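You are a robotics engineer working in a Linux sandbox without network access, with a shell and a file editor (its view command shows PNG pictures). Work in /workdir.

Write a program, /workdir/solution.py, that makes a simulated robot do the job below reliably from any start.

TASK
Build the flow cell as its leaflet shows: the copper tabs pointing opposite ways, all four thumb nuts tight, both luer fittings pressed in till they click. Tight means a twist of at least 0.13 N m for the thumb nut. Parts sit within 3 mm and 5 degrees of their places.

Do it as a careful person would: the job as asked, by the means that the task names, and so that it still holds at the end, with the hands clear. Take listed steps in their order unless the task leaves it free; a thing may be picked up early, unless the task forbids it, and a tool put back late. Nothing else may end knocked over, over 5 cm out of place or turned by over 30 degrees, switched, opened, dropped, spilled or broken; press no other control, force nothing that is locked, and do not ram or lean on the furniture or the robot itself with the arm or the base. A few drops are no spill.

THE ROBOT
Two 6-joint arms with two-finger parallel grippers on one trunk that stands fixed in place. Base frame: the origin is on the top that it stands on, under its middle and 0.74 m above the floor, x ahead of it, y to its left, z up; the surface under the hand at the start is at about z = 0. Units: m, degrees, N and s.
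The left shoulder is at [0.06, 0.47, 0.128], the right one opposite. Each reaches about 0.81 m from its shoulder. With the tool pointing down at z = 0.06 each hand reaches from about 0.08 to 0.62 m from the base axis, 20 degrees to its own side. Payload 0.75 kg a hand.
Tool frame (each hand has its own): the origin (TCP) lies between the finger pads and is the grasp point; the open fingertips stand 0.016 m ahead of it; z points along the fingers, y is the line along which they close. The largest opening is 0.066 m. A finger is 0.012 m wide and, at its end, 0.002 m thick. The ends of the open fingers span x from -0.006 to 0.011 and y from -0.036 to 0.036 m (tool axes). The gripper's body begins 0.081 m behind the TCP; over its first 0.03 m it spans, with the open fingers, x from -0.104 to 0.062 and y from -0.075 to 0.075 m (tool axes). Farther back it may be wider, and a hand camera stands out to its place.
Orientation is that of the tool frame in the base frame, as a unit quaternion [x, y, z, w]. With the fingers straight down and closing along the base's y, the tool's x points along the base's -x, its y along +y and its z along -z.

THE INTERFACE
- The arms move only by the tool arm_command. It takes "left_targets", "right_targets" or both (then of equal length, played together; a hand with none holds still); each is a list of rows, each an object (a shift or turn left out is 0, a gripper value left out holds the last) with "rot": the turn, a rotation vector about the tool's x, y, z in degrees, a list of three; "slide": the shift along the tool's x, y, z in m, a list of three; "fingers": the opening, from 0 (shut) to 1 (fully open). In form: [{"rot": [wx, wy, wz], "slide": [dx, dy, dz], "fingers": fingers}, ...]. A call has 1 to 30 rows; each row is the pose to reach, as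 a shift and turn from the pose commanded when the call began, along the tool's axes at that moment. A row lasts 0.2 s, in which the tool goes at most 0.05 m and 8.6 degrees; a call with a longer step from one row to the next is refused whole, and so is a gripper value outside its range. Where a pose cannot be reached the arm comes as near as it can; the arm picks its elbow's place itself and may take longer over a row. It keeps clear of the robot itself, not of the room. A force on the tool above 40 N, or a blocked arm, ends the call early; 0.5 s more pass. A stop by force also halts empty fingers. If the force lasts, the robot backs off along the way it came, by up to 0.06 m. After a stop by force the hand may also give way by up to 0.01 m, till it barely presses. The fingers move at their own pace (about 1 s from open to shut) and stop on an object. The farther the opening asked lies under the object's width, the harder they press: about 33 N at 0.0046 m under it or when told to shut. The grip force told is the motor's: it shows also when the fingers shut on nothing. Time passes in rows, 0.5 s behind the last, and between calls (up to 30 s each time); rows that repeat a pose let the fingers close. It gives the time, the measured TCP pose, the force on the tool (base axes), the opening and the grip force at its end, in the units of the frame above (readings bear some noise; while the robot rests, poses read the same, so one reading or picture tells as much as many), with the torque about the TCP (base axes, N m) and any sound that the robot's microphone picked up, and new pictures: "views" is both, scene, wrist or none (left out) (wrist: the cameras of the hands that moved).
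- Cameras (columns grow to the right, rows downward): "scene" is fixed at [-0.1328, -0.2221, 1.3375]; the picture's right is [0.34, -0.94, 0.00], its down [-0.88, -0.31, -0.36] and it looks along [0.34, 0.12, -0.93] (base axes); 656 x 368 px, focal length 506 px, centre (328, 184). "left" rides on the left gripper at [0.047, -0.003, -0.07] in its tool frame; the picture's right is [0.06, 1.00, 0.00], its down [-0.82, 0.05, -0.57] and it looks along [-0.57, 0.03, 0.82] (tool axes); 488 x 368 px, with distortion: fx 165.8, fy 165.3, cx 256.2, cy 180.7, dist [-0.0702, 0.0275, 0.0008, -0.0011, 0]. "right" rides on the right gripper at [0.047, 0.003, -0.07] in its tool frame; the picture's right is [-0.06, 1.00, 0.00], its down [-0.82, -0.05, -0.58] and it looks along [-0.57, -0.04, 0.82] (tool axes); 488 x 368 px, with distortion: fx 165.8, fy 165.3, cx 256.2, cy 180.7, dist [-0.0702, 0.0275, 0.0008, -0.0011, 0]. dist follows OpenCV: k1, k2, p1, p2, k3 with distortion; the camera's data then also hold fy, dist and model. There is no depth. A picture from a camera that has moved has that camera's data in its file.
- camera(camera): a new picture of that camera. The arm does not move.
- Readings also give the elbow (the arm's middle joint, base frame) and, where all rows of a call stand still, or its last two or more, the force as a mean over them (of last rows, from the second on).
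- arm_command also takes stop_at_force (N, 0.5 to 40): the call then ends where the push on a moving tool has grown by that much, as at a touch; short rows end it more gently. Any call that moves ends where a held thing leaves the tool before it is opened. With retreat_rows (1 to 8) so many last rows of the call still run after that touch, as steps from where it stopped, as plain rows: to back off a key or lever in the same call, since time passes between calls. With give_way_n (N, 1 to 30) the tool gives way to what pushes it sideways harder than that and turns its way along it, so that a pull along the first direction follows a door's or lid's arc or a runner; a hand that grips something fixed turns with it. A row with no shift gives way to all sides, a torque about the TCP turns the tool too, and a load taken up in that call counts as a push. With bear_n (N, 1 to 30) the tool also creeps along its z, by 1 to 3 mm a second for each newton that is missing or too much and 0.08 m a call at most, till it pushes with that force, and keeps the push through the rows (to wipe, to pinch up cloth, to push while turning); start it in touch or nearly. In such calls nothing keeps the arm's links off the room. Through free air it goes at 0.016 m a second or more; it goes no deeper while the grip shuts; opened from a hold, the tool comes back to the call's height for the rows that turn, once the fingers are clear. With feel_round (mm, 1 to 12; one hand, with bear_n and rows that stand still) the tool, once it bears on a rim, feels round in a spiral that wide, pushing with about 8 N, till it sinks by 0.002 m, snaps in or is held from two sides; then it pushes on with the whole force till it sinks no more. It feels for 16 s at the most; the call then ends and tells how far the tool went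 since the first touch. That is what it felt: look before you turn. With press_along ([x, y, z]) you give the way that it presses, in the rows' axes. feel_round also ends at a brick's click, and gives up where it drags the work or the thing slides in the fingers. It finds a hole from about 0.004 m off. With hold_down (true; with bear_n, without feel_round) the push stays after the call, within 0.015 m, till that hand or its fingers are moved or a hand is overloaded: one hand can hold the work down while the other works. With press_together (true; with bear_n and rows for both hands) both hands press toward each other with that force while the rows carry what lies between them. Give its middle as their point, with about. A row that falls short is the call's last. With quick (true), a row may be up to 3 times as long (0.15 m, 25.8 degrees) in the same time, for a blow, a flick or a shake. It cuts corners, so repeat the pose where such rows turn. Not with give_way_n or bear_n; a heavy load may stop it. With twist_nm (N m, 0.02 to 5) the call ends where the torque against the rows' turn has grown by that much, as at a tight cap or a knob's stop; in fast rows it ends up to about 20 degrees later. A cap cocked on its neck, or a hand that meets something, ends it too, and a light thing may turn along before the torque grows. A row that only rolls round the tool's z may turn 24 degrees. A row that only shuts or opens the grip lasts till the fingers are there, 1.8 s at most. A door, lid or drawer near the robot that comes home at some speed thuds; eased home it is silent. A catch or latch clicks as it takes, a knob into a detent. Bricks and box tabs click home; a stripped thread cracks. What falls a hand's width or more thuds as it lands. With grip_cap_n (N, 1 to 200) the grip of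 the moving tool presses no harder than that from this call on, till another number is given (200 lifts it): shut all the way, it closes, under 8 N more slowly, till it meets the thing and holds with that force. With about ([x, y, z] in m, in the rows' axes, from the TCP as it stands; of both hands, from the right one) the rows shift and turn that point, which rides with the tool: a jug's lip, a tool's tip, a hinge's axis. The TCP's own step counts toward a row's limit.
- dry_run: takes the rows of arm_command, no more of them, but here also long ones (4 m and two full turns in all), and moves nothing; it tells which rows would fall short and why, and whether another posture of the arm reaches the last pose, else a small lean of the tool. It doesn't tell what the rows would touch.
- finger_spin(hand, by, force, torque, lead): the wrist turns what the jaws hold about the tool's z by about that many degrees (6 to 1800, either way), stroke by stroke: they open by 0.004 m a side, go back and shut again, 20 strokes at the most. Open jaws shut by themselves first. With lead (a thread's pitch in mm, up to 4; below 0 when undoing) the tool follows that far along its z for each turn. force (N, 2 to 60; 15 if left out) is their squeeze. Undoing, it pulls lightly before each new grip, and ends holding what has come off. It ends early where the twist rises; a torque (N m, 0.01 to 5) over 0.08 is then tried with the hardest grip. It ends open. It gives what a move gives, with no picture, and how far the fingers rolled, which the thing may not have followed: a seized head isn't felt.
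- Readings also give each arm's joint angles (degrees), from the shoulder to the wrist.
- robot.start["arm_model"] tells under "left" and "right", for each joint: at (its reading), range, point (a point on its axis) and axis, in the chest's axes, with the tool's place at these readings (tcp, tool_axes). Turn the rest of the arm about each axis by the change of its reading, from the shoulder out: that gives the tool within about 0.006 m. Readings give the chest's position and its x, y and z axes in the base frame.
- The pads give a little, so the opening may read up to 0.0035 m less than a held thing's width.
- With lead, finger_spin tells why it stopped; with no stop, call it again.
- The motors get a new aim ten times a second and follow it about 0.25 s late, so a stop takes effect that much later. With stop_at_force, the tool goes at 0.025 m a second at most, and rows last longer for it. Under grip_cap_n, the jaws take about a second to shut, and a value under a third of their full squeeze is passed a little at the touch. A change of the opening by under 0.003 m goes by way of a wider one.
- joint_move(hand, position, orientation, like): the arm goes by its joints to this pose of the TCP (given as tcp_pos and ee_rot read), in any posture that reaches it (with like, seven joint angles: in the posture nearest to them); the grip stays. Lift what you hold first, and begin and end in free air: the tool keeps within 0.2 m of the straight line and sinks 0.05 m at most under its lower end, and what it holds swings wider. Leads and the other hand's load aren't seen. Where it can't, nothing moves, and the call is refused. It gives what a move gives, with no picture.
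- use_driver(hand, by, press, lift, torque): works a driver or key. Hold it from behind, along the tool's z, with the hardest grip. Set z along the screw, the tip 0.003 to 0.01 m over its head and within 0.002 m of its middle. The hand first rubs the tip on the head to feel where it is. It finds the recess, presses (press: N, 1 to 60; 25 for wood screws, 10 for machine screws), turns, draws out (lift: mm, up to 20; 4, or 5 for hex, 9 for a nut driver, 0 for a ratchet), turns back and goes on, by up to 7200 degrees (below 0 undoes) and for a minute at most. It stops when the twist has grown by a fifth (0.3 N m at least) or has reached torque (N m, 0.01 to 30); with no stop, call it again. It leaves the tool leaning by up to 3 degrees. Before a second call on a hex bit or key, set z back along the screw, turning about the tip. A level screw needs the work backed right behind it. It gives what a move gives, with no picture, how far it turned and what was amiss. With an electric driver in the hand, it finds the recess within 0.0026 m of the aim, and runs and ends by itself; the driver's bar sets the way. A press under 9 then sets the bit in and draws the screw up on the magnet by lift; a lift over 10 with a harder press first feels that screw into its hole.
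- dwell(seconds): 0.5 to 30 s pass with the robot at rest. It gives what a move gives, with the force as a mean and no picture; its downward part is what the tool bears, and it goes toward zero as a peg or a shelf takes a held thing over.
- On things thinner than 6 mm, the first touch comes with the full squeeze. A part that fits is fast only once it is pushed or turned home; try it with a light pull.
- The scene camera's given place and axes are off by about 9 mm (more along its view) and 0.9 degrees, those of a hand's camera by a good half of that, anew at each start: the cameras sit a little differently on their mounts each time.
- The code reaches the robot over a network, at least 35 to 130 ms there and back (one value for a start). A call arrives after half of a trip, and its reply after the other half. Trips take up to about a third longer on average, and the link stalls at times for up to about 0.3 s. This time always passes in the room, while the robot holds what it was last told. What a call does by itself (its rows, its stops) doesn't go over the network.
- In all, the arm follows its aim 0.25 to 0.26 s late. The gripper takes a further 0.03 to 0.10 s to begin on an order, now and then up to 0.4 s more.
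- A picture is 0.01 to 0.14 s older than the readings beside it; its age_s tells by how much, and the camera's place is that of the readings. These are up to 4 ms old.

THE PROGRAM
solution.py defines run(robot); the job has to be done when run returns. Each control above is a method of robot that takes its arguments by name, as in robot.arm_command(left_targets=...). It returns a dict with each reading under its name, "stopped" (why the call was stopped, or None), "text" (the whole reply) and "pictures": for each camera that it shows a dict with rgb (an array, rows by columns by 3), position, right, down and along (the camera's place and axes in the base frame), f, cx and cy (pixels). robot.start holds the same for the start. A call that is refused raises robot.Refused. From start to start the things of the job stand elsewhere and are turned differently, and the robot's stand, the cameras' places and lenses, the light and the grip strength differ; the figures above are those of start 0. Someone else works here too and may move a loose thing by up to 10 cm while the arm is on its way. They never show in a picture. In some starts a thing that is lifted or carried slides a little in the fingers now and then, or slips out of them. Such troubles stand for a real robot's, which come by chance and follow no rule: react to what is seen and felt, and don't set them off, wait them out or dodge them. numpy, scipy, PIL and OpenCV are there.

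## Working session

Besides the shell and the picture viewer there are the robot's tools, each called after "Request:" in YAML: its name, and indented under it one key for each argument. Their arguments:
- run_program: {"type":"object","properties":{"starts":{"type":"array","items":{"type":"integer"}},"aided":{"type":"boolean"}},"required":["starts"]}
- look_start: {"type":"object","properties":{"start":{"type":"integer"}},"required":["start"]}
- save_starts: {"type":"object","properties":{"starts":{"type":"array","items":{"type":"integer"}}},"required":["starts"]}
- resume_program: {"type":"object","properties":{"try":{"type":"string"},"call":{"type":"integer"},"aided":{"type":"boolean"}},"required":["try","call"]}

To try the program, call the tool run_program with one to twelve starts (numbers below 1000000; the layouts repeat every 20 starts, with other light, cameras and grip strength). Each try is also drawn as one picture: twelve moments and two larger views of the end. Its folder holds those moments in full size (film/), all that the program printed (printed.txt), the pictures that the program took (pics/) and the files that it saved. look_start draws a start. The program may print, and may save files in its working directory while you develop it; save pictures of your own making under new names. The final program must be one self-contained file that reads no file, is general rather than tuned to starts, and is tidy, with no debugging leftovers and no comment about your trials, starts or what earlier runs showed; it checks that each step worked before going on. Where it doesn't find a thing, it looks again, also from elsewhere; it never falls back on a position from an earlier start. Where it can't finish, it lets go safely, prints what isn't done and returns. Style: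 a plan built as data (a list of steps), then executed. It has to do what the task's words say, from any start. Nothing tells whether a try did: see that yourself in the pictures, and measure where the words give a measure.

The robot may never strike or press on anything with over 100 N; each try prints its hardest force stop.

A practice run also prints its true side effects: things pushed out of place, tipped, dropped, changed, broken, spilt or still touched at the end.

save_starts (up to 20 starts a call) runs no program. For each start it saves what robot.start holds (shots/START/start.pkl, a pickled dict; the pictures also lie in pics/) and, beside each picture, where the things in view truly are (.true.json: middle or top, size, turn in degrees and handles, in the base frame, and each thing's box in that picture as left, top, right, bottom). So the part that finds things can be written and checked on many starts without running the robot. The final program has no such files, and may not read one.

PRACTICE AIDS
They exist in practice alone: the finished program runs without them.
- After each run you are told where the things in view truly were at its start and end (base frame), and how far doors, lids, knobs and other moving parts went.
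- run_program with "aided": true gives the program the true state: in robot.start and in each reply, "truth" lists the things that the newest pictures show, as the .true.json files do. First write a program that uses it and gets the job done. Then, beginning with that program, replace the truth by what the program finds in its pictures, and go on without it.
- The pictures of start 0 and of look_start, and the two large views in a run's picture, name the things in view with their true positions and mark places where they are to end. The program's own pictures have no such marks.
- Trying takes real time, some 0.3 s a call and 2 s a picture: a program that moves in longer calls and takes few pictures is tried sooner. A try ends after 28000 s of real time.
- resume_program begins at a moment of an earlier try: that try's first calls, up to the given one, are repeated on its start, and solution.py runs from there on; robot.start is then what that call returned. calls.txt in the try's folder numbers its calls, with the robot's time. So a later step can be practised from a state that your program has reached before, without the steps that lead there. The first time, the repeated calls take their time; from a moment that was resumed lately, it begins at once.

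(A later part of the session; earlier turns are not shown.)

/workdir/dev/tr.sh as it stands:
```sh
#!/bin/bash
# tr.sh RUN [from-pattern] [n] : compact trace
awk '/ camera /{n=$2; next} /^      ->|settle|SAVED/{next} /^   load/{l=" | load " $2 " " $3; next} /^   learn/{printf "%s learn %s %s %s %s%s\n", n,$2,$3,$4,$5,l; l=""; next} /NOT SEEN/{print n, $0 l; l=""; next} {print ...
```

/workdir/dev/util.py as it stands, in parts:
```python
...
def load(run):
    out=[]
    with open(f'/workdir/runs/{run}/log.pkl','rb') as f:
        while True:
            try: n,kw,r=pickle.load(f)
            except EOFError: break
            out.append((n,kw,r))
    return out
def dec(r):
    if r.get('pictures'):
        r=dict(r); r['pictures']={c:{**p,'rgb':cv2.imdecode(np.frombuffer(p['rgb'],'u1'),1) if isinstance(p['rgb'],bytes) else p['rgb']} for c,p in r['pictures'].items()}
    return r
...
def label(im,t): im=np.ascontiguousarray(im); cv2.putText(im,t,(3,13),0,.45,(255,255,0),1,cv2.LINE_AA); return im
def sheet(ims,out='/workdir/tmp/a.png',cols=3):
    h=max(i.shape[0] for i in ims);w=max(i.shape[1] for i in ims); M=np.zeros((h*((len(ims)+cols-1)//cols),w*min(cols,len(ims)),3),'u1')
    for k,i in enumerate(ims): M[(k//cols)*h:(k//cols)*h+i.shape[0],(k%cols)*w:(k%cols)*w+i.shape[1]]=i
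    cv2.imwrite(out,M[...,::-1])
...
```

Request:
run_program:
  starts: [1000,1001,1002,1003,1004,1006,1008,1009,1010,1012,1014,1015]
  aided: false

```text
start 1000: the program ran to its end; ended at 1864 s after 1067 calls; force stops 0; side effects: none; picture: runs/039_start1000/film.png
truly, at the start (base frame, m): cell base middle [0.305, -0.03, 0.041], turned -90.0 degrees; copper collector middle [0.229, 0.242, 0.016], turned 97.0 degrees; graphite electrode middle [0.14, -0.186, 0.018], turned -84.0 degrees; gasket middle [0.335, 0.119, 0.016], turned -83.0 degrees; flow frame middle [0.245, 0.108, 0.019], turned -83.0 degrees; membrane plate middle [0.153, -0.31, 0.016], turned -84.0 degrees; flow frame middle [0.23, -0.177, 0.019], turned -84.0 degrees; gasket middle [0.409, 0.254, 0.016], turned -83.0 degrees; graphite electrode middle [0.424, 0.13, 0.018], turned -83.0 degrees; copper collector middle [0.244, -0.311, 0.016], turned -84.0 degrees; end plate middle [0.32, 0.243, 0.02], turned -83.0 degrees; carbon felt block middle [0.319, -0.167, 0.019], turned -84.0 degrees; thumb nut middle [0.418, -0.016, 0.008], turned -139.0 degrees; thumb nut middle [0.168, -0.009, 0.008], turned -121.0 degrees; thumb nut middle [0.409, -0.242, 0.008], turned 90.0 degrees; thumb nut middle [0.221, 0.003, 0.008], turned 112.0 degrees
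truly, at the end (base frame, m): cell base middle [0.305, -0.031, 0.041], turned -90.0 degrees; copper collector middle [0.305, -0.021, 0.025], turned 90.0 degrees; graphite electrode middle [0.305, -0.03, 0.055], turned -89.0 degrees; gasket middle [0.305, -0.031, 0.032], turned -89.0 degrees; flow frame middle [0.305, -0.03, 0.046], turned -90.0 degrees; membrane plate middle [0.305, -0.03, 0.041], turned -91.0 degrees; flow frame middle [0.304, -0.03, 0.037], turned -90.0 degrees; gasket middle [0.305, -0.03, 0.051], turned -90.0 degrees; graphite electrode middle [0.305, -0.03, 0.028], turned -90.0 degrees; copper collector middle [0.305, -0.041, 0.058], turned -90.0 degrees; end plate middle [0.305, -0.031, 0.064], turned -90.0 degrees; thumb nut middle [0.326, 0.005, 0.077], turned 167.0 degrees; thumb nut middle [0.284, -0.067, 0.077], turned -137.0 degrees; thumb nut middle [0.284, 0.005, 0.077], turned 122.0 degrees; thumb nut middle [0.326, -0.067, 0.077], turned -167.0 degrees; luer fitting middle [0.305, -0.044, 0.076], turned -179.0 degrees
stack frame: the frame slipped out of the fingers
run_down 0: the nut isn't down yet
tighten 2: the fingers didn't get round the nut
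The flow cell is built.

start 1001: the program ran to its end; ended at 2343 s after 1233 calls; force stops 0; side effects: none; picture: runs/039_start1001/film.png
truly, at the start (base frame, m): cell base middle [0.239, -0.125, 0.041], turned -89.0 degrees; copper collector middle [0.234, 0.219, 0.016], turned 70.0 degrees; graphite electrode middle [0.26, -0.275, 0.018], turned -90.0 degrees; gasket middle [0.273, 0.062, 0.016], turned -110.0 degrees; flow frame middle [0.188, 0.092, 0.019], turned -110.0 degrees; membrane plate middle [0.26, -0.4, 0.016], turned -90.0 degrees; flow frame middle [0.35, -0.275, 0.019], turned -90.0 degrees; gasket middle [0.4, 0.149, 0.016], turned -110.0 degrees; graphite electrode middle [0.357, 0.031, 0.018], turned -110.0 degrees; copper collector middle [0.35, -0.41, 0.016], turned -90.0 degrees; end plate middle [0.315, 0.179, 0.02], turned -110.0 degrees; carbon felt block middle [0.44, -0.275, 0.019], turned -90.0 degrees; thumb nut middle [0.395, -0.177, 0.008], turned 164.0 degrees; thumb nut middle [0.465, -0.164, 0.008], turned 155.0 degrees; thumb nut middle [0.319, -0.175, 0.008], turned 44.0 degrees; thumb nut middle [0.365, -0.112, 0.008], turned 125.0 degrees
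truly, at the end (base frame, m): cell base middle [0.239, -0.126, 0.041], turned -89.0 degrees; copper collector middle [0.239, -0.116, 0.025], turned 92.0 degrees; graphite electrode middle [0.238, -0.125, 0.028], turned -88.0 degrees; gasket middle [0.239, -0.126, 0.032], turned -89.0 degrees; flow frame middle [0.239, -0.125, 0.037], turned -89.0 degrees; flow frame middle [0.239, -0.125, 0.046], turned -89.0 degrees; gasket middle [0.238, -0.126, 0.051], turned -89.0 degrees; graphite electrode middle [0.239, -0.126, 0.054], turned -89.0 degrees; copper collector middle [0.239, -0.135, 0.058], turned -88.0 degrees; end plate middle [0.239, -0.126, 0.064], turned -88.0 degrees; thumb nut middle [0.217, -0.09, 0.077], turned 130.0 degrees; thumb nut middle [0.26, -0.161, 0.077], turned 132.0 degrees; thumb nut middle [0.319, -0.175, 0.008], turned 44.0 degrees; thumb nut middle [0.259, -0.089, 0.077], turned -16.0 degrees; luer fitting middle [0.484, -0.066, 0.015], turned 59.0 degrees; luer fitting middle [0.283, -0.506, 0.015], turned -169.0 degrees
stack frame: no frame is to be seen
stack frame: no frame is to be seen
stack graphite: the graphite slipped out of the fingers
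put_on 3: no nut is to be seen
put_on 3: no nut is to be seen
put_on 3: no nut is to be seen
put_on 3: no nut is to be seen
put_on 3: no nut is to be seen
put_on 3: no nut is to be seen
Not done: put_on 3, run_down 3, tighten 0, tighten 1, tighten 2, tighten 3, tighten 0, tighten 1, tighten 2, tighten 3, press_in luer, press_in luer

start 1002: the program ran to its end; ended at 1917 s after 1155 calls; force stops 0; side effects: none; picture: runs/039_start1002/film.png
truly, at the start (base frame, m): cell base middle [0.297, -0.04, 0.041], turned -94.0 degrees; copper collector middle [0.289, 0.243, 0.016], turned 88.0 degrees; graphite electrode middle [0.165, -0.179, 0.018], turned -93.0 degrees; gasket middle [0.373, 0.104, 0.016], turned -92.0 degrees; flow frame middle [0.283, 0.108, 0.019], turned -92.0 degrees; membrane plate middle [0.157, -0.304, 0.016], turned -93.0 degrees; flow frame middle [0.254, -0.184, 0.019], turned -93.0 degrees; gasket middle [0.468, 0.225, 0.016], turned -92.0 degrees; graphite electrode middle [0.462, 0.1, 0.018], turned -92.0 degrees; copper collector middle [0.247, -0.319, 0.016], turned -93.0 degrees; end plate middle [0.378, 0.229, 0.02], turned -92.0 degrees; carbon felt block middle [0.344, -0.189, 0.019], turned -93.0 degrees; thumb nut middle [0.175, -0.01, 0.008], turned 165.0 degrees; thumb nut middle [0.424, -0.052, 0.008], turned -76.0 degrees; thumb nut middle [0.144, 0.11, 0.008], turned -83.0 degrees; thumb nut middle [0.43, 0.002, 0.008], turned 177.0 degrees
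truly, at the end (base frame, m): cell base middle [0.297, -0.041, 0.041], turned -94.0 degrees; copper collector middle [0.298, -0.031, 0.025], turned 86.0 degrees; graphite electrode middle [0.297, -0.041, 0.028], turned -95.0 degrees; gasket middle [0.296, -0.041, 0.032], turned -94.0 degrees; flow frame middle [0.296, -0.04, 0.046], turned -94.0 degrees; flow frame middle [0.297, -0.042, 0.036], turned -94.0 degrees; gasket middle [0.297, -0.041, 0.051], turned -94.0 degrees; graphite electrode middle [0.297, -0.041, 0.054], turned -94.0 degrees; copper collector middle [0.295, -0.051, 0.058], turned -94.0 degrees; end plate middle [0.297, -0.041, 0.064], turned -94.0 degrees; thumb nut middle [0.315, -0.078, 0.077], turned 38.0 degrees; thumb nut middle [0.273, -0.075, 0.077], turned 144.0 degrees; thumb nut middle [0.279, -0.003, 0.077], turned 176.0 degrees; thumb nut middle [0.32, -0.007, 0.077], turned 56.0 degrees; luer fitting middle [0.298, -0.028, 0.076], turned -96.0 degrees; luer fitting middle [0.296, -0.054, 0.076], turned -72.0 degrees
The flow cell is built.

start 1003: the program ran to its end; ended at 1723 s after 959 calls; force stops 0; side effects: none; picture: runs/039_start1003/film.png
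truly, at the start (base frame, m): cell base middle [0.282, -0.035, 0.041], turned -17.0 degrees; copper collector middle [0.127, 0.272, 0.016], turned 99.0 degrees; graphite electrode middle [0.168, -0.246, 0.018], turned -71.0 degrees; gasket middle [0.238, 0.154, 0.016], turned -81.0 degrees; flow frame middle [0.149, 0.139, 0.019], turned -81.0 degrees; membrane plate middle [0.209, -0.364, 0.016], turned -71.0 degrees; flow frame middle [0.253, -0.216, 0.019], turned -71.0 degrees; gasket middle [0.306, 0.292, 0.016], turned -81.0 degrees; graphite electrode middle [0.327, 0.169, 0.018], turned -81.0 degrees; copper collector middle [0.297, -0.344, 0.016], turned -71.0 degrees; end plate middle [0.218, 0.277, 0.02], turned -81.0 degrees; carbon felt block middle [0.338, -0.187, 0.019], turned -71.0 degrees; thumb nut middle [0.161, -0.073, 0.008], turned 107.0 degrees; thumb nut middle [0.421, -0.056, 0.008], turned -69.0 degrees; thumb nut middle [0.497, -0.016, 0.008], turned -64.0 degrees; thumb nut middle [0.464, -0.107, 0.008], turned -91.0 degrees
truly, at the end (base frame, m): cell base middle [0.282, -0.036, 0.041], turned -17.0 degrees; copper collector middle [0.291, -0.039, 0.058], turned -17.0 degrees; graphite electrode middle [0.282, -0.037, 0.028], turned 163.0 degrees; gasket middle [0.281, -0.036, 0.051], turned -17.0 degrees; flow frame middle [0.282, -0.037, 0.046], turned 163.0 degrees; membrane plate middle [0.282, -0.036, 0.042], turned -17.0 degrees; flow frame middle [0.282, -0.036, 0.037], turned 163.0 degrees; gasket middle [0.282, -0.037, 0.032], turned -17.0 degrees; graphite electrode middle [0.281, -0.036, 0.055], turned -17.0 degrees; copper collector middle [0.273, -0.033, 0.025], turned 163.0 degrees; end plate middle [0.282, -0.037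, 0.064], turned -17.0 degrees; thumb nut middle [0.241, -0.046, 0.077], turned 172.0 degrees; thumb nut middle [0.253, -0.006, 0.077], turned -40.0 degrees; thumb nut middle [0.31, -0.067, 0.077], turned 13.0 degrees; thumb nut middle [0.322, -0.027, 0.077], turned 13.0 degrees; luer fitting middle [0.27, -0.033, 0.076], turned 75.0 degrees
press_in luer: the luer lay the wrong way round
press_in luer: no click was heard from the luer
The flow cell is built.

start 1004: the program ran to its end; ended at 2193 s after 1337 calls; force stops 0; side effects: none; picture: runs/039_start1004/film.png
truly, at the start (base frame, m): cell base middle [0.302, -0.077, 0.041], turned -86.0 degrees; copper collector middle [0.218, 0.247, 0.016], turned 92.0 degrees; graphite electrode middle [0.274, -0.244, 0.018], turned -88.0 degrees; gasket middle [0.312, 0.115, 0.016], turned -88.0 degrees; flow frame middle [0.222, 0.112, 0.019], turned -88.0 degrees; membrane plate middle [0.278, -0.369, 0.016], turned -88.0 degrees; flow frame middle [0.364, -0.241, 0.019], turned -88.0 degrees; gasket middle [0.398, 0.242, 0.016], turned -88.0 degrees; graphite electrode middle [0.402, 0.117, 0.018], turned -88.0 degrees; copper collector middle [0.368, -0.376, 0.016], turned -88.0 degrees; end plate middle [0.308, 0.239, 0.02], turned -88.0 degrees; carbon felt block middle [0.454, -0.238, 0.019], turned -88.0 degrees; thumb nut middle [0.406, -0.066, 0.008], turned 94.0 degrees; thumb nut middle [0.207, -0.04, 0.008], turned -141.0 degrees; thumb nut middle [0.414, -0.016, 0.008], turned -180.0 degrees; thumb nut middle [0.189, -0.184, 0.008], turned 106.0 degrees
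truly, at the end (base frame, m): cell base middle [0.301, -0.078, 0.041], turned -86.0 degrees; copper collector middle [0.301, -0.068, 0.058], turned 94.0 degrees; graphite electrode middle [0.301, -0.078, 0.028], turned -87.0 degrees; gasket middle [0.301, -0.079, 0.032], turned -86.0 degrees; flow frame middle [0.302, -0.078, 0.046], turned -86.0 degrees; membrane plate middle [0.302, -0.078, 0.041], turned -86.0 degrees; flow frame middle [0.301, -0.078, 0.037], turned -86.0 degrees; gasket middle [0.302, -0.078, 0.051], turned -86.0 degrees; graphite electrode middle [0.301, -0.078, 0.055], turned -86.0 degrees; copper collector middle [0.302, -0.089, 0.025], turned -86.0 degrees; end plate middle [0.301, -0.079, 0.064], turned -86.0 degrees; thumb nut middle [0.283, -0.116, 0.077], turned 37.0 degrees; thumb nut middle [0.325, -0.113, 0.077], turned -44.0 degrees; thumb nut middle [0.32, -0.041, 0.077], turned -153.0 degrees; thumb nut middle [0.278, -0.044, 0.077], turned 48.0 degrees; luer fitting middle [0.3, -0.066, 0.076], turned -19.0 degrees
The flow cell is built.

start 1006: the program ran to its end; ended at 1906 s after 1105 calls; force stops 0; side effects: none; picture: runs/039_start1006/film.png
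truly, at the start (base frame, m): cell base middle [0.361, -0.033, 0.041], turned -66.0 degrees; copper collector middle [0.26, 0.25, 0.016], turned 90.0 degrees; graphite electrode middle [0.262, -0.228, 0.018], turned -84.0 degrees; gasket middle [0.35, 0.115, 0.016], turned -90.0 degrees; flow frame middle [0.26, 0.115, 0.019], turned -90.0 degrees; membrane plate middle [0.275, -0.352, 0.016], turned -84.0 degrees; flow frame middle [0.352, -0.218, 0.019], turned -84.0 degrees; gasket middle [0.44, 0.24, 0.016], turned -90.0 degrees; graphite electrode middle [0.44, 0.115, 0.018], turned -90.0 degrees; copper collector middle [0.366, -0.353, 0.016], turned -84.0 degrees; end plate middle [0.35, 0.24, 0.02], turned -90.0 degrees; carbon felt block middle [0.441, -0.209, 0.019], turned -84.0 degrees; thumb nut middle [0.569, 0.257, 0.008], turned 173.0 degrees; thumb nut middle [0.144, -0.028, 0.008], turned -142.0 degrees; thumb nut middle [0.231, -0.02, 0.008], turned 47.0 degrees; thumb nut middle [0.132, 0.04, 0.008], turned 98.0 degrees
truly, at the end (base frame, m): cell base middle [0.36, -0.034, 0.041], turned -62.0 degrees; copper collector middle [0.356, -0.025, 0.025], turned 118.0 degrees; graphite electrode middle [0.36, -0.035, 0.028], turned -62.0 degrees; gasket middle [0.361, -0.034, 0.032], turned -62.0 degrees; flow frame middle [0.36, -0.034, 0.046], turned -62.0 degrees; membrane plate middle [0.36, -0.034, 0.041], turned -62.0 degrees; flow frame middle [0.361, -0.034, 0.036], turned -62.0 degrees; gasket middle [0.36, -0.034, 0.051], turned -62.0 degrees; graphite electrode middle [0.36, -0.034, 0.054], turned -62.0 degrees; copper collector middle [0.364, -0.043, 0.058], turned -62.0 degrees; end plate middle [0.361, -0.034, 0.064], turned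 -62.0 degrees; thumb nut middle [0.359, -0.076, 0.077], turned 2.0 degrees; thumb nut middle [0.324, -0.012, 0.077], turned 57.0 degrees; thumb nut middle [0.396, -0.056, 0.077], turned -53.0 degrees; thumb nut middle [0.362, 0.008, 0.076], turned -77.0 degrees; luer fitting middle [0.355, -0.023, 0.076], turned 20.0 degrees
tighten 2: the fingers didn't get round the nut
press_in luer: the luer won't go in
The flow cell is built.

start 1008: the program ran to its end; ended at 2141 s after 1209 calls; force stops 0; side effects: none; picture: runs/039_start1008/film.png
truly, at the start (base frame, m): cell base middle [0.264, -0.028, 0.041], turned -80.0 degrees; copper collector middle [0.276, 0.272, 0.016], turned 95.0 degrees; graphite electrode middle [0.28, -0.172, 0.018], turned -92.0 degrees; gasket middle [0.378, 0.146, 0.016], turned -85.0 degrees; flow frame middle [0.288, 0.138, 0.019], turned -85.0 degrees; membrane plate middle [0.276, -0.297, 0.016], turned -92.0 degrees; flow frame middle [0.37, -0.174, 0.019], turned -92.0 degrees; gasket middle [0.456, 0.279, 0.016], turned -85.0 degrees; graphite electrode middle [0.468, 0.154, 0.018], turned -85.0 degrees; copper collector middle [0.366, -0.309, 0.016], turned -92.0 degrees; end plate middle [0.367, 0.271, 0.02], turned -85.0 degrees; carbon felt block middle [0.46, -0.177, 0.019], turned -92.0 degrees; thumb nut middle [0.459, -0.016, 0.008], turned -62.0 degrees; thumb nut middle [0.124, 0.134, 0.008], turned 129.0 degrees; thumb nut middle [0.36, -0.062, 0.008], turned 17.0 degrees; thumb nut middle [0.43, -0.076, 0.008], turned 130.0 degrees
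truly, at the end (base frame, m): cell base middle [0.263, -0.029, 0.041], turned -81.0 degrees; copper collector middle [0.262, -0.02, 0.025], turned 99.0 degrees; graphite electrode middle [0.263, -0.029, 0.028], turned -81.0 degrees; gasket middle [0.262, -0.03, 0.032], turned -81.0 degrees; flow frame middle [0.262, -0.03, 0.046], turned -81.0 degrees; membrane plate middle [0.262, -0.03, 0.041], turned -81.0 degrees; flow frame middle [0.262, -0.03, 0.037], turned -81.0 degrees; gasket middle [0.263, -0.03, 0.051], turned -81.0 degrees; graphite electrode middle [0.263, -0.03, 0.054], turned -81.0 degrees; copper collector middle [0.264, -0.039, 0.058], turned -81.0 degrees; end plate middle [0.263, -0.03, 0.064], turned -81.0 degrees; thumb nut middle [0.278, 0.01, 0.077], turned 140.0 degrees; thumb nut middle [0.236, 0.003, 0.077], turned -7.0 degrees; thumb nut middle [0.248, -0.068, 0.077], turned -70.0 degrees; thumb nut middle [0.289, -0.062, 0.077], turned 56.0 degrees; luer fitting middle [0.265, -0.043, 0.076], turned -5.0 degrees
put_on 3: the nut slipped out of the fingers
press_in luer: no click was heard from the luer
The flow cell is built.

start 1009: the program ran to its end; ended at 1777 s after 982 calls; force stops 0; side effects: none; picture: runs/039_start1009/film.png
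truly, at the start (base frame, m): cell base middle [0.308, -0.045, 0.041], turned -176.0 degrees; copper collector middle [0.248, 0.279, 0.016], turned 83.0 degrees; graphite electrode middle [0.277, -0.168, 0.018], turned -96.0 degrees; gasket middle [0.321, 0.134, 0.016], turned -97.0 degrees; flow frame middle [0.232, 0.145, 0.019], turned -97.0 degrees; membrane plate middle [0.265, -0.292, 0.016], turned -96.0 degrees; flow frame middle [0.367, -0.176, 0.019], turned -96.0 degrees; gasket middle [0.426, 0.247, 0.016], turned -97.0 degrees; graphite electrode middle [0.411, 0.123, 0.018], turned -97.0 degrees; copper collector middle [0.354, -0.311, 0.016], turned -96.0 degrees; end plate middle [0.336, 0.258, 0.02], turned -97.0 degrees; carbon felt block middle [0.456, -0.185, 0.019], turned -96.0 degrees; thumb nut middle [0.184, -0.081, 0.008], turned -62.0 degrees; thumb nut middle [0.43, -0.025, 0.008], turned 64.0 degrees; thumb nut middle [0.068, -0.097, 0.008], turned -90.0 degrees; thumb nut middle [0.499, -0.059, 0.008], turned -9.0 degrees
truly, at the end (base frame, m): cell base middle [0.308, -0.048, 0.041], turned -177.0 degrees; copper collector middle [0.318, -0.048, 0.058], turned 3.0 degrees; graphite electrode middle [0.308, -0.047, 0.028], turned -177.0 degrees; gasket middle [0.308, -0.048, 0.032], turned 3.0 degrees; flow frame middle [0.309, -0.048, 0.046], turned -177.0 degrees; membrane plate middle [0.309, -0.047, 0.041], turned -177.0 degrees; flow frame middle [0.309, -0.048, 0.037], turned -177.0 degrees; gasket middle [0.309, -0.048, 0.051], turned -177.0 degrees; graphite electrode middle [0.308, -0.047, 0.055], turned 3.0 degrees; copper collector middle [0.298, -0.048, 0.025], turned -177.0 degrees; end plate middle [0.308, -0.048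, 0.064], turned 3.0 degrees; thumb nut middle [0.343, -0.025, 0.077], turned -76.0 degrees; thumb nut middle [0.271, -0.029, 0.077], turned 122.0 degrees; thumb nut middle [0.345, -0.067, 0.077], turned -176.0 degrees; thumb nut middle [0.273, -0.071, 0.077], turned 53.0 degrees; luer fitting middle [0.321, -0.047, 0.076], turned 44.0 degrees
The flow cell is built.

start 1010: the program ran to its end; ended at 1902 s after 1126 calls; force stops 0; side effects: none; picture: runs/039_start1010/film.png
truly, at the start (base frame, m): cell base middle [0.336, -0.024, 0.041], turned -95.0 degrees; copper collector middle [0.256, 0.29, 0.016], turned 94.0 degrees; graphite electrode middle [0.258, -0.193, 0.018], turned -86.0 degrees; gasket middle [0.356, 0.161, 0.016], turned -86.0 degrees; flow frame middle [0.266, 0.155, 0.019], turned -86.0 degrees; membrane plate middle [0.267, -0.317, 0.016], turned -86.0 degrees; flow frame middle [0.348, -0.187, 0.019], turned -86.0 degrees; gasket middle [0.437, 0.292, 0.016], turned -86.0 degrees; graphite electrode middle [0.445, 0.167, 0.018], turned -86.0 degrees; copper collector middle [0.357, -0.321, 0.016], turned -86.0 degrees; end plate middle [0.347, 0.286, 0.02], turned -86.0 degrees; carbon felt block middle [0.438, -0.181, 0.019], turned -86.0 degrees; thumb nut middle [0.154, 0.068, 0.008], turned 89.0 degrees; thumb nut middle [0.225, -0.076, 0.008], turned -12.0 degrees; thumb nut middle [0.121, -0.083, 0.008], turned 166.0 degrees; thumb nut middle [0.535, 0.252, 0.008], turned 9.0 degrees
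truly, at the end (base frame, m): cell base middle [0.341, -0.031, 0.041], turned -103.0 degrees; copper collector middle [0.342, -0.021, 0.025], turned 77.0 degrees; graphite electrode middle [0.341, -0.031, 0.028], turned -103.0 degrees; gasket middle [0.341, -0.031, 0.031], turned -102.0 degrees; flow frame middle [0.341, -0.031, 0.046], turned -103.0 degrees; flow frame middle [0.341, -0.03, 0.036], turned -103.0 degrees; graphite electrode middle [0.34, -0.031, 0.054], turned -103.0 degrees; copper collector middle [0.338, -0.04, 0.058], turned -102.0 degrees; end plate middle [0.341, -0.031, 0.064], turned -103.0 degrees; thumb nut middle [0.328, 0.009, 0.077], turned -36.0 degrees; thumb nut middle [0.353, -0.071, 0.077], turned -124.0 degrees; thumb nut middle [0.312, -0.061, 0.077], turned 46.0 degrees; thumb nut middle [0.369, 0.0, 0.077], turned 133.0 degrees; luer fitting middle [0.338, -0.044, 0.076], turned 31.0 degrees; luer fitting middle [0.343, -0.019, 0.076], turned -20.0 degrees; cover nut middle [0.315, 0.568, 0.119], turned -90.0 degrees
The flow cell is built.

start 1012: the program ran to its end; ended at 1805 s after 1006 calls; force stops 0; side effects: none; picture: runs/039_start1012/film.png
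truly, at the start (base frame, m): cell base middle [0.304, -0.139, 0.041], turned -95.0 degrees; copper collector middle [0.142, 0.145, 0.016], turned 114.0 degrees; graphite electrode middle [0.28, -0.306, 0.018], turned -89.0 degrees; gasket middle [0.28, 0.06, 0.016], turned -66.0 degrees; flow frame middle [0.198, 0.022, 0.019], turned -66.0 degrees; membrane plate middle [0.281, -0.431, 0.016], turned -89.0 degrees; flow frame middle [0.37, -0.305, 0.019], turned -89.0 degrees; gasket middle [0.31, 0.211, 0.016], turned -66.0 degrees; graphite electrode middle [0.362, 0.097, 0.018], turned -66.0 degrees; copper collector middle [0.371, -0.44, 0.016], turned -89.0 degrees; end plate middle [0.228, 0.173, 0.02], turned -66.0 degrees; carbon felt block middle [0.46, -0.304, 0.019], turned -89.0 degrees; thumb nut middle [0.153, -0.202, 0.008], turned 39.0 degrees; thumb nut middle [0.417, -0.181, 0.008], turned -126.0 degrees; thumb nut middle [0.396, -0.081, 0.008], turned 74.0 degrees; thumb nut middle [0.212, -0.093, 0.008], turned 84.0 degrees
truly, at the end (base frame, m): cell base middle [0.304, -0.14, 0.041], turned -95.0 degrees; copper collector middle [0.305, -0.13, 0.025], turned 85.0 degrees; graphite electrode middle [0.303, -0.139, 0.028], turned -95.0 degrees; gasket middle [0.304, -0.139, 0.032], turned -95.0 degrees; flow frame middle [0.304, -0.14, 0.037], turned -95.0 degrees; membrane plate middle [0.304, -0.14, 0.041], turned -95.0 degrees; flow frame middle [0.304, -0.14, 0.046], turned -95.0 degrees; gasket middle [0.303, -0.14, 0.051], turned -95.0 degrees; graphite electrode middle [0.303, -0.14, 0.054], turned -96.0 degrees; copper collector middle [0.302, -0.15, 0.058], turned -96.0 degrees; end plate middle [0.304, -0.14, 0.064], turned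 -96.0 degrees; thumb nut middle [0.286, -0.102, 0.077], turned -129.0 degrees; thumb nut middle [0.321, -0.178, 0.077], turned -110.0 degrees; thumb nut middle [0.279, -0.174, 0.077], turned -173.0 degrees; thumb nut middle [0.328, -0.106, 0.077], turned -14.0 degrees; luer fitting middle [0.305, -0.128, 0.076], turned 12.0 degrees
The flow cell is built.

start 1014: the program ran to its end; ended at 1797 s after 1040 calls; force stops 0; side effects: none; picture: runs/039_start1014/film.png
truly, at the start (base frame, m): cell base middle [0.138, -0.239, 0.041], turned 14.0 degrees; copper collector middle [0.26, 0.05, 0.016], turned 90.0 degrees; graphite electrode middle [0.26, -0.375, 0.018], turned -90.0 degrees; gasket middle [0.35, -0.085, 0.016], turned -90.0 degrees; flow frame middle [0.26, -0.085, 0.019], turned -90.0 degrees; membrane plate middle [0.26, -0.5, 0.016], turned -90.0 degrees; flow frame middle [0.35, -0.375, 0.019], turned -90.0 degrees; gasket middle [0.44, 0.04, 0.016], turned -90.0 degrees; graphite electrode middle [0.44, -0.085, 0.018], turned -90.0 degrees; copper collector middle [0.35, -0.51, 0.016], turned -90.0 degrees; end plate middle [0.35, 0.04, 0.02], turned -90.0 degrees; carbon felt block middle [0.44, -0.375, 0.019], turned -90.0 degrees; thumb nut middle [0.399, 0.125, 0.008], turned -54.0 degrees; thumb nut middle [0.55, -0.573, 0.008], turned -8.0 degrees; thumb nut middle [0.389, -0.268, 0.008], turned -72.0 degrees; thumb nut middle [0.312, -0.249, 0.008], turned -2.0 degrees
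truly, at the end (base frame, m): cell base middle [0.138, -0.242, 0.041], turned 12.0 degrees; copper collector middle [0.128, -0.245, 0.025], turned -168.0 degrees; graphite electrode middle [0.138, -0.241, 0.028], turned -168.0 degrees; gasket middle [0.138, -0.242, 0.031], turned 12.0 degrees; flow frame middle [0.138, -0.242, 0.046], turned -168.0 degrees; membrane plate middle [0.138, -0.243, 0.041], turned 12.0 degrees; flow frame middle [0.139, -0.241, 0.036], turned -168.0 degrees; gasket middle [0.138, -0.242, 0.051], turned 13.0 degrees; graphite electrode middle [0.138, -0.242, 0.054], turned -168.0 degrees; copper collector middle [0.148, -0.24, 0.058], turned 12.0 degrees; end plate middle [0.138, -0.241, 0.064], turned 12.0 degrees; carbon felt block middle [0.138, -0.242, 0.046], turned -167.0 degrees; thumb nut middle [0.098, -0.229, 0.077], turned -86.0 degrees; thumb nut middle [0.178, -0.255, 0.076], turned -145.0 degrees; thumb nut middle [0.107, -0.27, 0.077], turned 17.0 degrees; thumb nut middle [0.169, -0.214, 0.077], turned -96.0 degrees
The flow cell is built.

start 1015: the program ran to its end; ended at 1862 s after 1043 calls; force stops 0; side effects: none; picture: runs/039_start1015/film.png
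truly, at the start (base frame, m): cell base middle [0.346, -0.131, 0.041], turned 140.0 degrees; copper collector middle [0.205, 0.198, 0.016], turned 90.0 degrees; graphite electrode middle [0.259, -0.3, 0.018], turned -92.0 degrees; gasket middle [0.296, 0.063, 0.016], turned -90.0 degrees; flow frame middle [0.206, 0.063, 0.019], turned -90.0 degrees; membrane plate middle [0.255, -0.425, 0.016], turned -92.0 degrees; flow frame middle [0.349, -0.303, 0.019], turned -92.0 degrees; gasket middle [0.385, 0.189, 0.016], turned -90.0 degrees; graphite electrode middle [0.386, 0.064, 0.018], turned -90.0 degrees; copper collector middle [0.344, -0.438, 0.016], turned -92.0 degrees; end plate middle [0.295, 0.188, 0.02], turned -90.0 degrees; carbon felt block middle [0.439, -0.306, 0.019], turned -92.0 degrees; thumb nut middle [0.47, -0.14, 0.008], turned -119.0 degrees; thumb nut middle [0.541, -0.406, 0.008], turned -128.0 degrees; thumb nut middle [0.323, -0.028, 0.008], turned -89.0 degrees; thumb nut middle [0.47, -0.039, 0.008], turned -142.0 degrees
truly, at the end (base frame, m): cell base middle [0.345, -0.132, 0.041], turned 141.0 degrees; copper collector middle [0.337, -0.126, 0.058], turned 141.0 degrees; graphite electrode middle [0.345, -0.132, 0.028], turned 141.0 degrees; gasket middle [0.344, -0.133, 0.051], turned -40.0 degrees; flow frame middle [0.345, -0.133, 0.046], turned -39.0 degrees; flow frame middle [0.345, -0.133, 0.037], turned -39.0 degrees; gasket middle [0.345, -0.133, 0.032], turned -39.0 degrees; graphite electrode middle [0.345, -0.132, 0.055], turned -40.0 degrees; copper collector middle [0.353, -0.139, 0.025], turned -39.0 degrees; end plate middle [0.345, -0.133, 0.064], turned -39.0 degrees; thumb nut middle [0.359, -0.171,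 0.077], turned -142.0 degrees; thumb nut middle [0.303, -0.126, 0.077], turned -16.0 degrees; thumb nut middle [0.386, -0.139, 0.077], turned 76.0 degrees; thumb nut middle [0.33, -0.093, 0.077], turned -94.0 degrees; luer fitting middle [0.335, -0.125, 0.076], turned 37.0 degrees; luer fitting middle [0.355, -0.141, 0.076], turned 116.0 degrees
stack frame: the frame won't go in
put_on 3: no nut is to be seen
put_on 3: no nut is to be seen
The flow cell is built.
```

```bash
cd /workdir; bash dev/tr.sh 039_start1001 | awk '/STEP put_on 0 attempt 0/{p=1} /STEP put_on 3 attempt 1/{p=0} p' | grep "STEP put\|candidate\|CHOICE\|spot\|stance\|TROUBLE" | cut -c1-130 | head -50; echo; bash dev/tr.sh 039_start1001 | awk '/STEP stack frame attempt 0/{p=1} /STEP bed_down frame/{p=0} p' | grep "STEP\|candidate\|CHOICE\|spot\|stance\|TROUBLE\|NOT SEEN" | cut -c1-130 | head -60
```

```text
STEP put_on 0 attempt 0 call 550
 candidate nut 0.69 [ 366.1 -113.2 0. -0. 0. ]
 candidate nut 0.68 [ 395.8 -177.6 0. -0. 0. ]
 candidate nut 0.67 [ 319.9 -174.3 0. -0. 0. ]
 candidate nut 0.67 [ 465.1 -164.4 0. -0. 0. ]
CHOICE nut right 0.03 tilt 0 [ 395.8 -177.6 0. -0. 0. ] call 552
 spot nut [ 395.8 -177.6 0. -0. 0. ] [(0.73, [396.0, -184.0, -0.0]), (0.68, [465.0, -173.0, -0.0])]
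 stance 556 leaning nut [ 441.5 -179.6 25.3 2.5 0. ] 0.58 0.0
 stance 558 leaning nut [ 360.6 -177.2 -4.6 -0. 0. ] 0.29 0.0
 stance 560 leaning nut [ 438.9 -174.4 25.1 -23.7 0. ] 0.36 0.03
 spot leaning nut [ 438.9 -174.4 0. -23.7 0. ] [(0.64, [411.0, -136.0, -0.0]), (0.57, [464.0, -173.0, -0.0]), (0.68, [366.0, -119.
 stance 564 nut [ 415.6 -133.4 -2.2 -0. 0. ] 1.04 0.41
CHOICE nut right 0.03 tilt 0 [ 415.6 -133.4 0. -0. 0. ] call 564
STEP put_on 1 attempt 0 call 631
CHOICE nut right 0.08 tilt 0 [ 366.1 -113.2 0. -0. 0. ] call 631
 spot nut [ 366.1 -113.2 0. -0. 0. ] [(0.71, [466.0, -174.0, -0.0]), (0.32, [369.0, -120.0, -0.0])]
 stance 635 leaning nut [ 468.6 -173.3 -3.2 -71.5 0. ] 0.53 0.01
 stance 637 nut [ 468.2 -172.2 -2.8 -0. 0. ] 0.68 0.28
CHOICE nut right 0.02 tilt 0 [ 468.2 -172.2 0. -0. 0. ] call 637
STEP put_on 2 attempt 0 call 706
CHOICE nut right 0.01 tilt 0 [ 465.1 -164.4 0. -0. 0. ] call 706
 spot nut [ 465.1 -164.4 0. -0. 0. ] []
 spot nut [ 465.1 -164.4 0. -0. 0. ] []
CHOICE nut right 0.38 tilt 10 [ 319.9 -174.3 0. -0. 0. ] call 711
 spot nut [ 319.9 -174.3 0. -0. 0. ] []
 spot nut [ 319.9 -174.3 0. -0. 0. ] []
 candidate nut 0.69 [ 366.1 -113.2 0. -0. 0. ]
 candidate nut 0.52 [ 319.9 -174.3 0. -0. 0. ]
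CHOICE nut right 0.07 tilt 0 [ 366.1 -113.2 0. -0. 0. ] call 719
 spot nut [ 366.1 -113.2 0. -0. 0. ] [(0.35, [369.0, -121.0, -0.0])]
 stance 723 lying nut [ 366.1 -116.6 3.9 118.7 0. ] 0.34 0.08
 stance 725 nut [ 368.3 -120.3 -3.3 -0.1 0. ] 0.62 0.47
CHOICE nut right 0.07 tilt 0 [ 368.3 -120.3 0. -0. 0. ] call 725
STEP put_on 3 attempt 0 call 793
CHOICE nut right 0.38 tilt 10 [ 319.9 -174.3 0. -0. 0. ] call 793
 spot nut [ 319.9 -174.3 0. -0. 0. ] []
 spot nut [ 319.9 -174.3 0. -0. 0. ] []
TROUBLE put_on 3 no nut is to be seen

STEP stack frame attempt 0 call 96
 candidate frame 0.79 [190. 89. 15. 70.4 0. ]
 candidate frame 0.75 [ 352. -274. 15. 93.9 0. ]
CHOICE frame right 1.13 tilt 0 [ 352. -274. 15. 93.9 0. ] call 98
 spot frame [ 352. -274. 15. 93.9 0. ] [(0.69, [350.0, -279.0, 87.0])]
100 NOT SEEN frame 0.67 1.0
100 NOT SEEN frame 0.68 1.0
 spot frame [ 352. -274. 15. 93.9 0. ] [(0.66, [350.0, -279.0, 87.0])]
102 NOT SEEN frame 0.64 1.0
102 NOT SEEN frame 0.68 1.0
CHOICE frame left 1.49 tilt 35 [190. 89. 15. 70.4 0. ] call 102
 spot frame [190. 89. 15. 70.4 0. ] [(0.69, [185.0, 89.0, 73.0])]
CHOICE frame left 1.49 tilt 35 [184.6 90.2 15. 70.1 0. ] call 106
STEP stack frame attempt 0 call 161
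 candidate frame 0.6 [ 352. -274. 15. 86.1 0. ]
CHOICE frame right 0.13 tilt 0 [ 352. -274. 15. 86.1 0. ] call 163
 spot frame [ 352. -274. 15. 86.1 0. ] [(0.73, [350.0, -279.0, 87.0])]
165 NOT SEEN frame 0.77 1.0
165 NOT SEEN frame 0.73 1.0
 spot frame [ 352. -274. 15. 86.1 0. ] [(0.67, [350.0, -279.0, 87.0])]
167 NOT SEEN frame 0.59 1.0
167 NOT SEEN frame 0.62 1.0
 candidate frame 0.45 [ 352. -274. 15. 86.1 0. ]
 candidate frame 0.45 [ 352. -274. 15. 86.1 0. ]
 candidate frame 0.4 [ 346. -281. 15. 86.1 0. ]
 candidate frame 0.45 [ 352. -274. 15. 86.1 0. ]
 candidate frame 0.45 [ 352. -274. 15. 93.9 0. ]
 candidate frame 0.45 [ 352. -274. 15. 86.1 0. ]
 candidate frame 0.45 [ 352. -274. 15. 86.1 0. ]
 candidate frame 0.45 [ 352. -274. 15. 86.1 0. ]
CHOICE frame right 0.13 tilt 0 [ 352. -274. 15. 86.1 0. ] call 196
 spot frame [ 352. -274. 15. 86.1 0. ] [(0.73, [350.0, -279.0, 87.0])]
199 NOT SEEN frame 0.8 1.0
199 NOT SEEN frame 0.8 1.0
 spot frame [ 352. -274. 15. 86.1 0. ] [(0.68, [350.0, -279.0, 87.0])]
201 NOT SEEN frame 0.76 1.0
201 NOT SEEN frame 0.72 1.0
TROUBLE stack frame no frame is to be seen
STEP stack frame attempt 1 call 230
 candidate frame 0.75 [ 352. -274. 15. 86.1 0. ]
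CHOICE frame right 0.13 tilt 0 [ 352. -274. 15. 86.1 0. ] call 232
 spot frame [ 352. -274. 15. 86.1 0. ] [(0.7, [350.0, -279.0, 87.0])]
234 NOT SEEN frame 0.58 1.0
234 NOT SEEN frame 0.56 1.0
 spot frame [ 352. -274. 15. 86.1 0. ] [(0.68, [350.0, -279.0, 87.0])]
236 NOT SEEN frame 0.73 1.0
236 NOT SEEN frame 0.71 1.0
 candidate frame 0.6 [ 352. -274. 15. 86.1 0. ]
CHOICE frame right 0.13 tilt 0 [ 352. -274. 15. 86.1 0. ] call 238
 spot frame [ 352. -274. 15. 86.1 0. ] [(0.72, [350.0, -279.0, 87.0])]
240 NOT SEEN frame 0.68 1.0
240 NOT SEEN frame 0.68 1.0
 spot frame [ 352. -274. 15. 86.1 0. ] [(0.67, [350.0, -279.0, 87.0])]
242 NOT SEEN frame 0.58 1.0
242 NOT SEEN frame 0.65 1.0
 candidate frame 0.45 [ 352. -274. 15. 86.1 0. ]
 candidate frame 0.44 [ 352. -274. 15. 93.9 0. ]
 candidate frame 0.42 [ 346. -281. 15. 86.1 0. ]
 candidate frame 0.45 [ 352. -274. 15. 93.9 0. ]
 candidate frame 0.45 [ 352. -274. 15. 93.9 0. ]
```

```bash
cd /workdir; bash dev/tr.sh 039_start1015 | awk '/STEP put_on 0 attempt 0/{p=1} /STEP run_down 3/{p=0} p' | grep "STEP put\|candidate\|CHOICE\|spot\|stance\|TROUBLE" | cut -c1-130 | head -60
```

```text
STEP put_on 0 attempt 0 call 413
 candidate nut 0.7 [315. -14.2 0. -0. 0. ]
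 candidate nut 0.69 [463.4 -24.1 0. -0. 0. ]
 candidate nut 0.69 [ 463.4 -124.8 0. -0. 0. ]
 candidate nut 0.66 [ 536.1 -390.4 0. -0. 0. ]
CHOICE nut right 0.02 tilt 0 [ 536.1 -390.4 0. -0. 0. ] call 415
 spot nut [ 536.1 -390.4 0. -0. 0. ] [(0.73, [546.0, -397.0, -0.0])]
 stance 419 nut [ 545.2 -396.7 1.9 0. 0. ] 1.04 0.37
CHOICE nut right 0.02 tilt 0 [ 545.2 -396.7 0. -0. 0. ] call 419
STEP put_on 1 attempt 0 call 484
CHOICE nut right 0.38 tilt 10 [315. -14.2 0. -0. 0. ] call 484
 spot nut [315. -14.2 0. -0. 0. ] [(0.72, [318.0, -20.0, -0.0]), (0.53, [463.0, -31.0, -0.0])]
 stance 489 nut [320.6 -21. -2. -0. 0. ] 1.04 0.39
CHOICE nut right 0.56 tilt 10 [320.6 -21. 0. -0. 0. ] call 489
STEP put_on 2 attempt 0 call 553
CHOICE nut right 0.46 tilt 20 [463.4 -24.1 0. -0. 0. ] call 553
 spot nut [463.4 -24.1 0. -0. 0. ] [(0.69, [466.0, -31.0, -0.0]), (0.75, [468.0, -131.0, -0.0])]
 stance 558 nut [467.7 -29.5 -1.9 -0. 0. ] 1.03 0.46
CHOICE nut right 0.45 tilt 20 [467.7 -29.5 0. -0. 0. ] call 558
STEP put_on 3 attempt 0 call 623
CHOICE nut right 0.56 tilt 20 [ 463.4 -124.8 0. -0. 0. ] call 623
 spot nut [ 463.4 -124.8 0. -0. 0. ] []
 spot nut [ 463.4 -124.8 0. -0. 0. ] [(0.33, [474.0, -143.0, -0.0])]
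 candidate nut 0.54 [ 463.4 -124.8 0. -0. 0. ]
CHOICE nut right 0.56 tilt 20 [ 463.4 -124.8 0. -0. 0. ] call 630
 spot nut [ 463.4 -124.8 0. -0. 0. ] []
 spot nut [ 463.4 -124.8 0. -0. 0. ] [(0.34, [474.0, -143.0, -0.0])]
TROUBLE put_on 3 no nut is to be seen
STEP put_on 3 attempt 1 call 665
 candidate nut 0.69 [ 463.4 -124.8 0. -0. 0. ]
CHOICE nut right 0.56 tilt 20 [ 463.4 -124.8 0. -0. 0. ] call 667
 spot nut [ 463.4 -124.8 0. -0. 0. ] []
 spot nut [ 463.4 -124.8 0. -0. 0. ] [(0.31, [474.0, -141.0, -0.0])]
 candidate nut 0.54 [ 463.4 -124.8 0. -0. 0. ]
CHOICE nut right 0.56 tilt 20 [ 463.4 -124.8 0. -0. 0. ] call 675
 spot nut [ 463.4 -124.8 0. -0. 0. ] []
 spot nut [ 463.4 -124.8 0. -0. 0. ] [(0.33, [474.0, -141.0, -0.0])]
TROUBLE put_on 3 no nut is to be seen
STEP put_on 3 attempt 2 call 710
 candidate nut 0.69 [ 463.4 -124.8 0. -0. 0. ]
CHOICE nut right 0.56 tilt 20 [ 463.4 -124.8 0. -0. 0. ] call 712
 spot nut [ 463.4 -124.8 0. -0. 0. ] [(0.27, [472.0, -136.0, -0.0])]
 stance 717 nut [ 471.1 -135.1 -3.9 0. 0. ] 0.55 0.06
 stance 719 nut [ 470.9 -131.3 -1.1 -0. 0. ] 0.79 0.59
CHOICE nut right 0.47 tilt 10 [ 470.9 -131.3 0. -0. 0. ] call 719
```

```bash
cd /workdir/dev; python3 - <<'E'
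from util import *
ims=[]
for run,ns in (('039_start1001',(100,165,556,633,713,795)),('039_start1015',(625,627,714))):
    L={e[2].get('n',i):e for i,e in enumerate(load(run))}
    for n in ns:
        while not L[n][2].get('pictures'): n+=1
        for c,p in dec(L[n][2])['pictures'].items(): ims.append(label(p['rgb'],f'{run[-4:]} {n} {c}'))
sheet(ims,cols=3)
E
```

```text
(no output)
```

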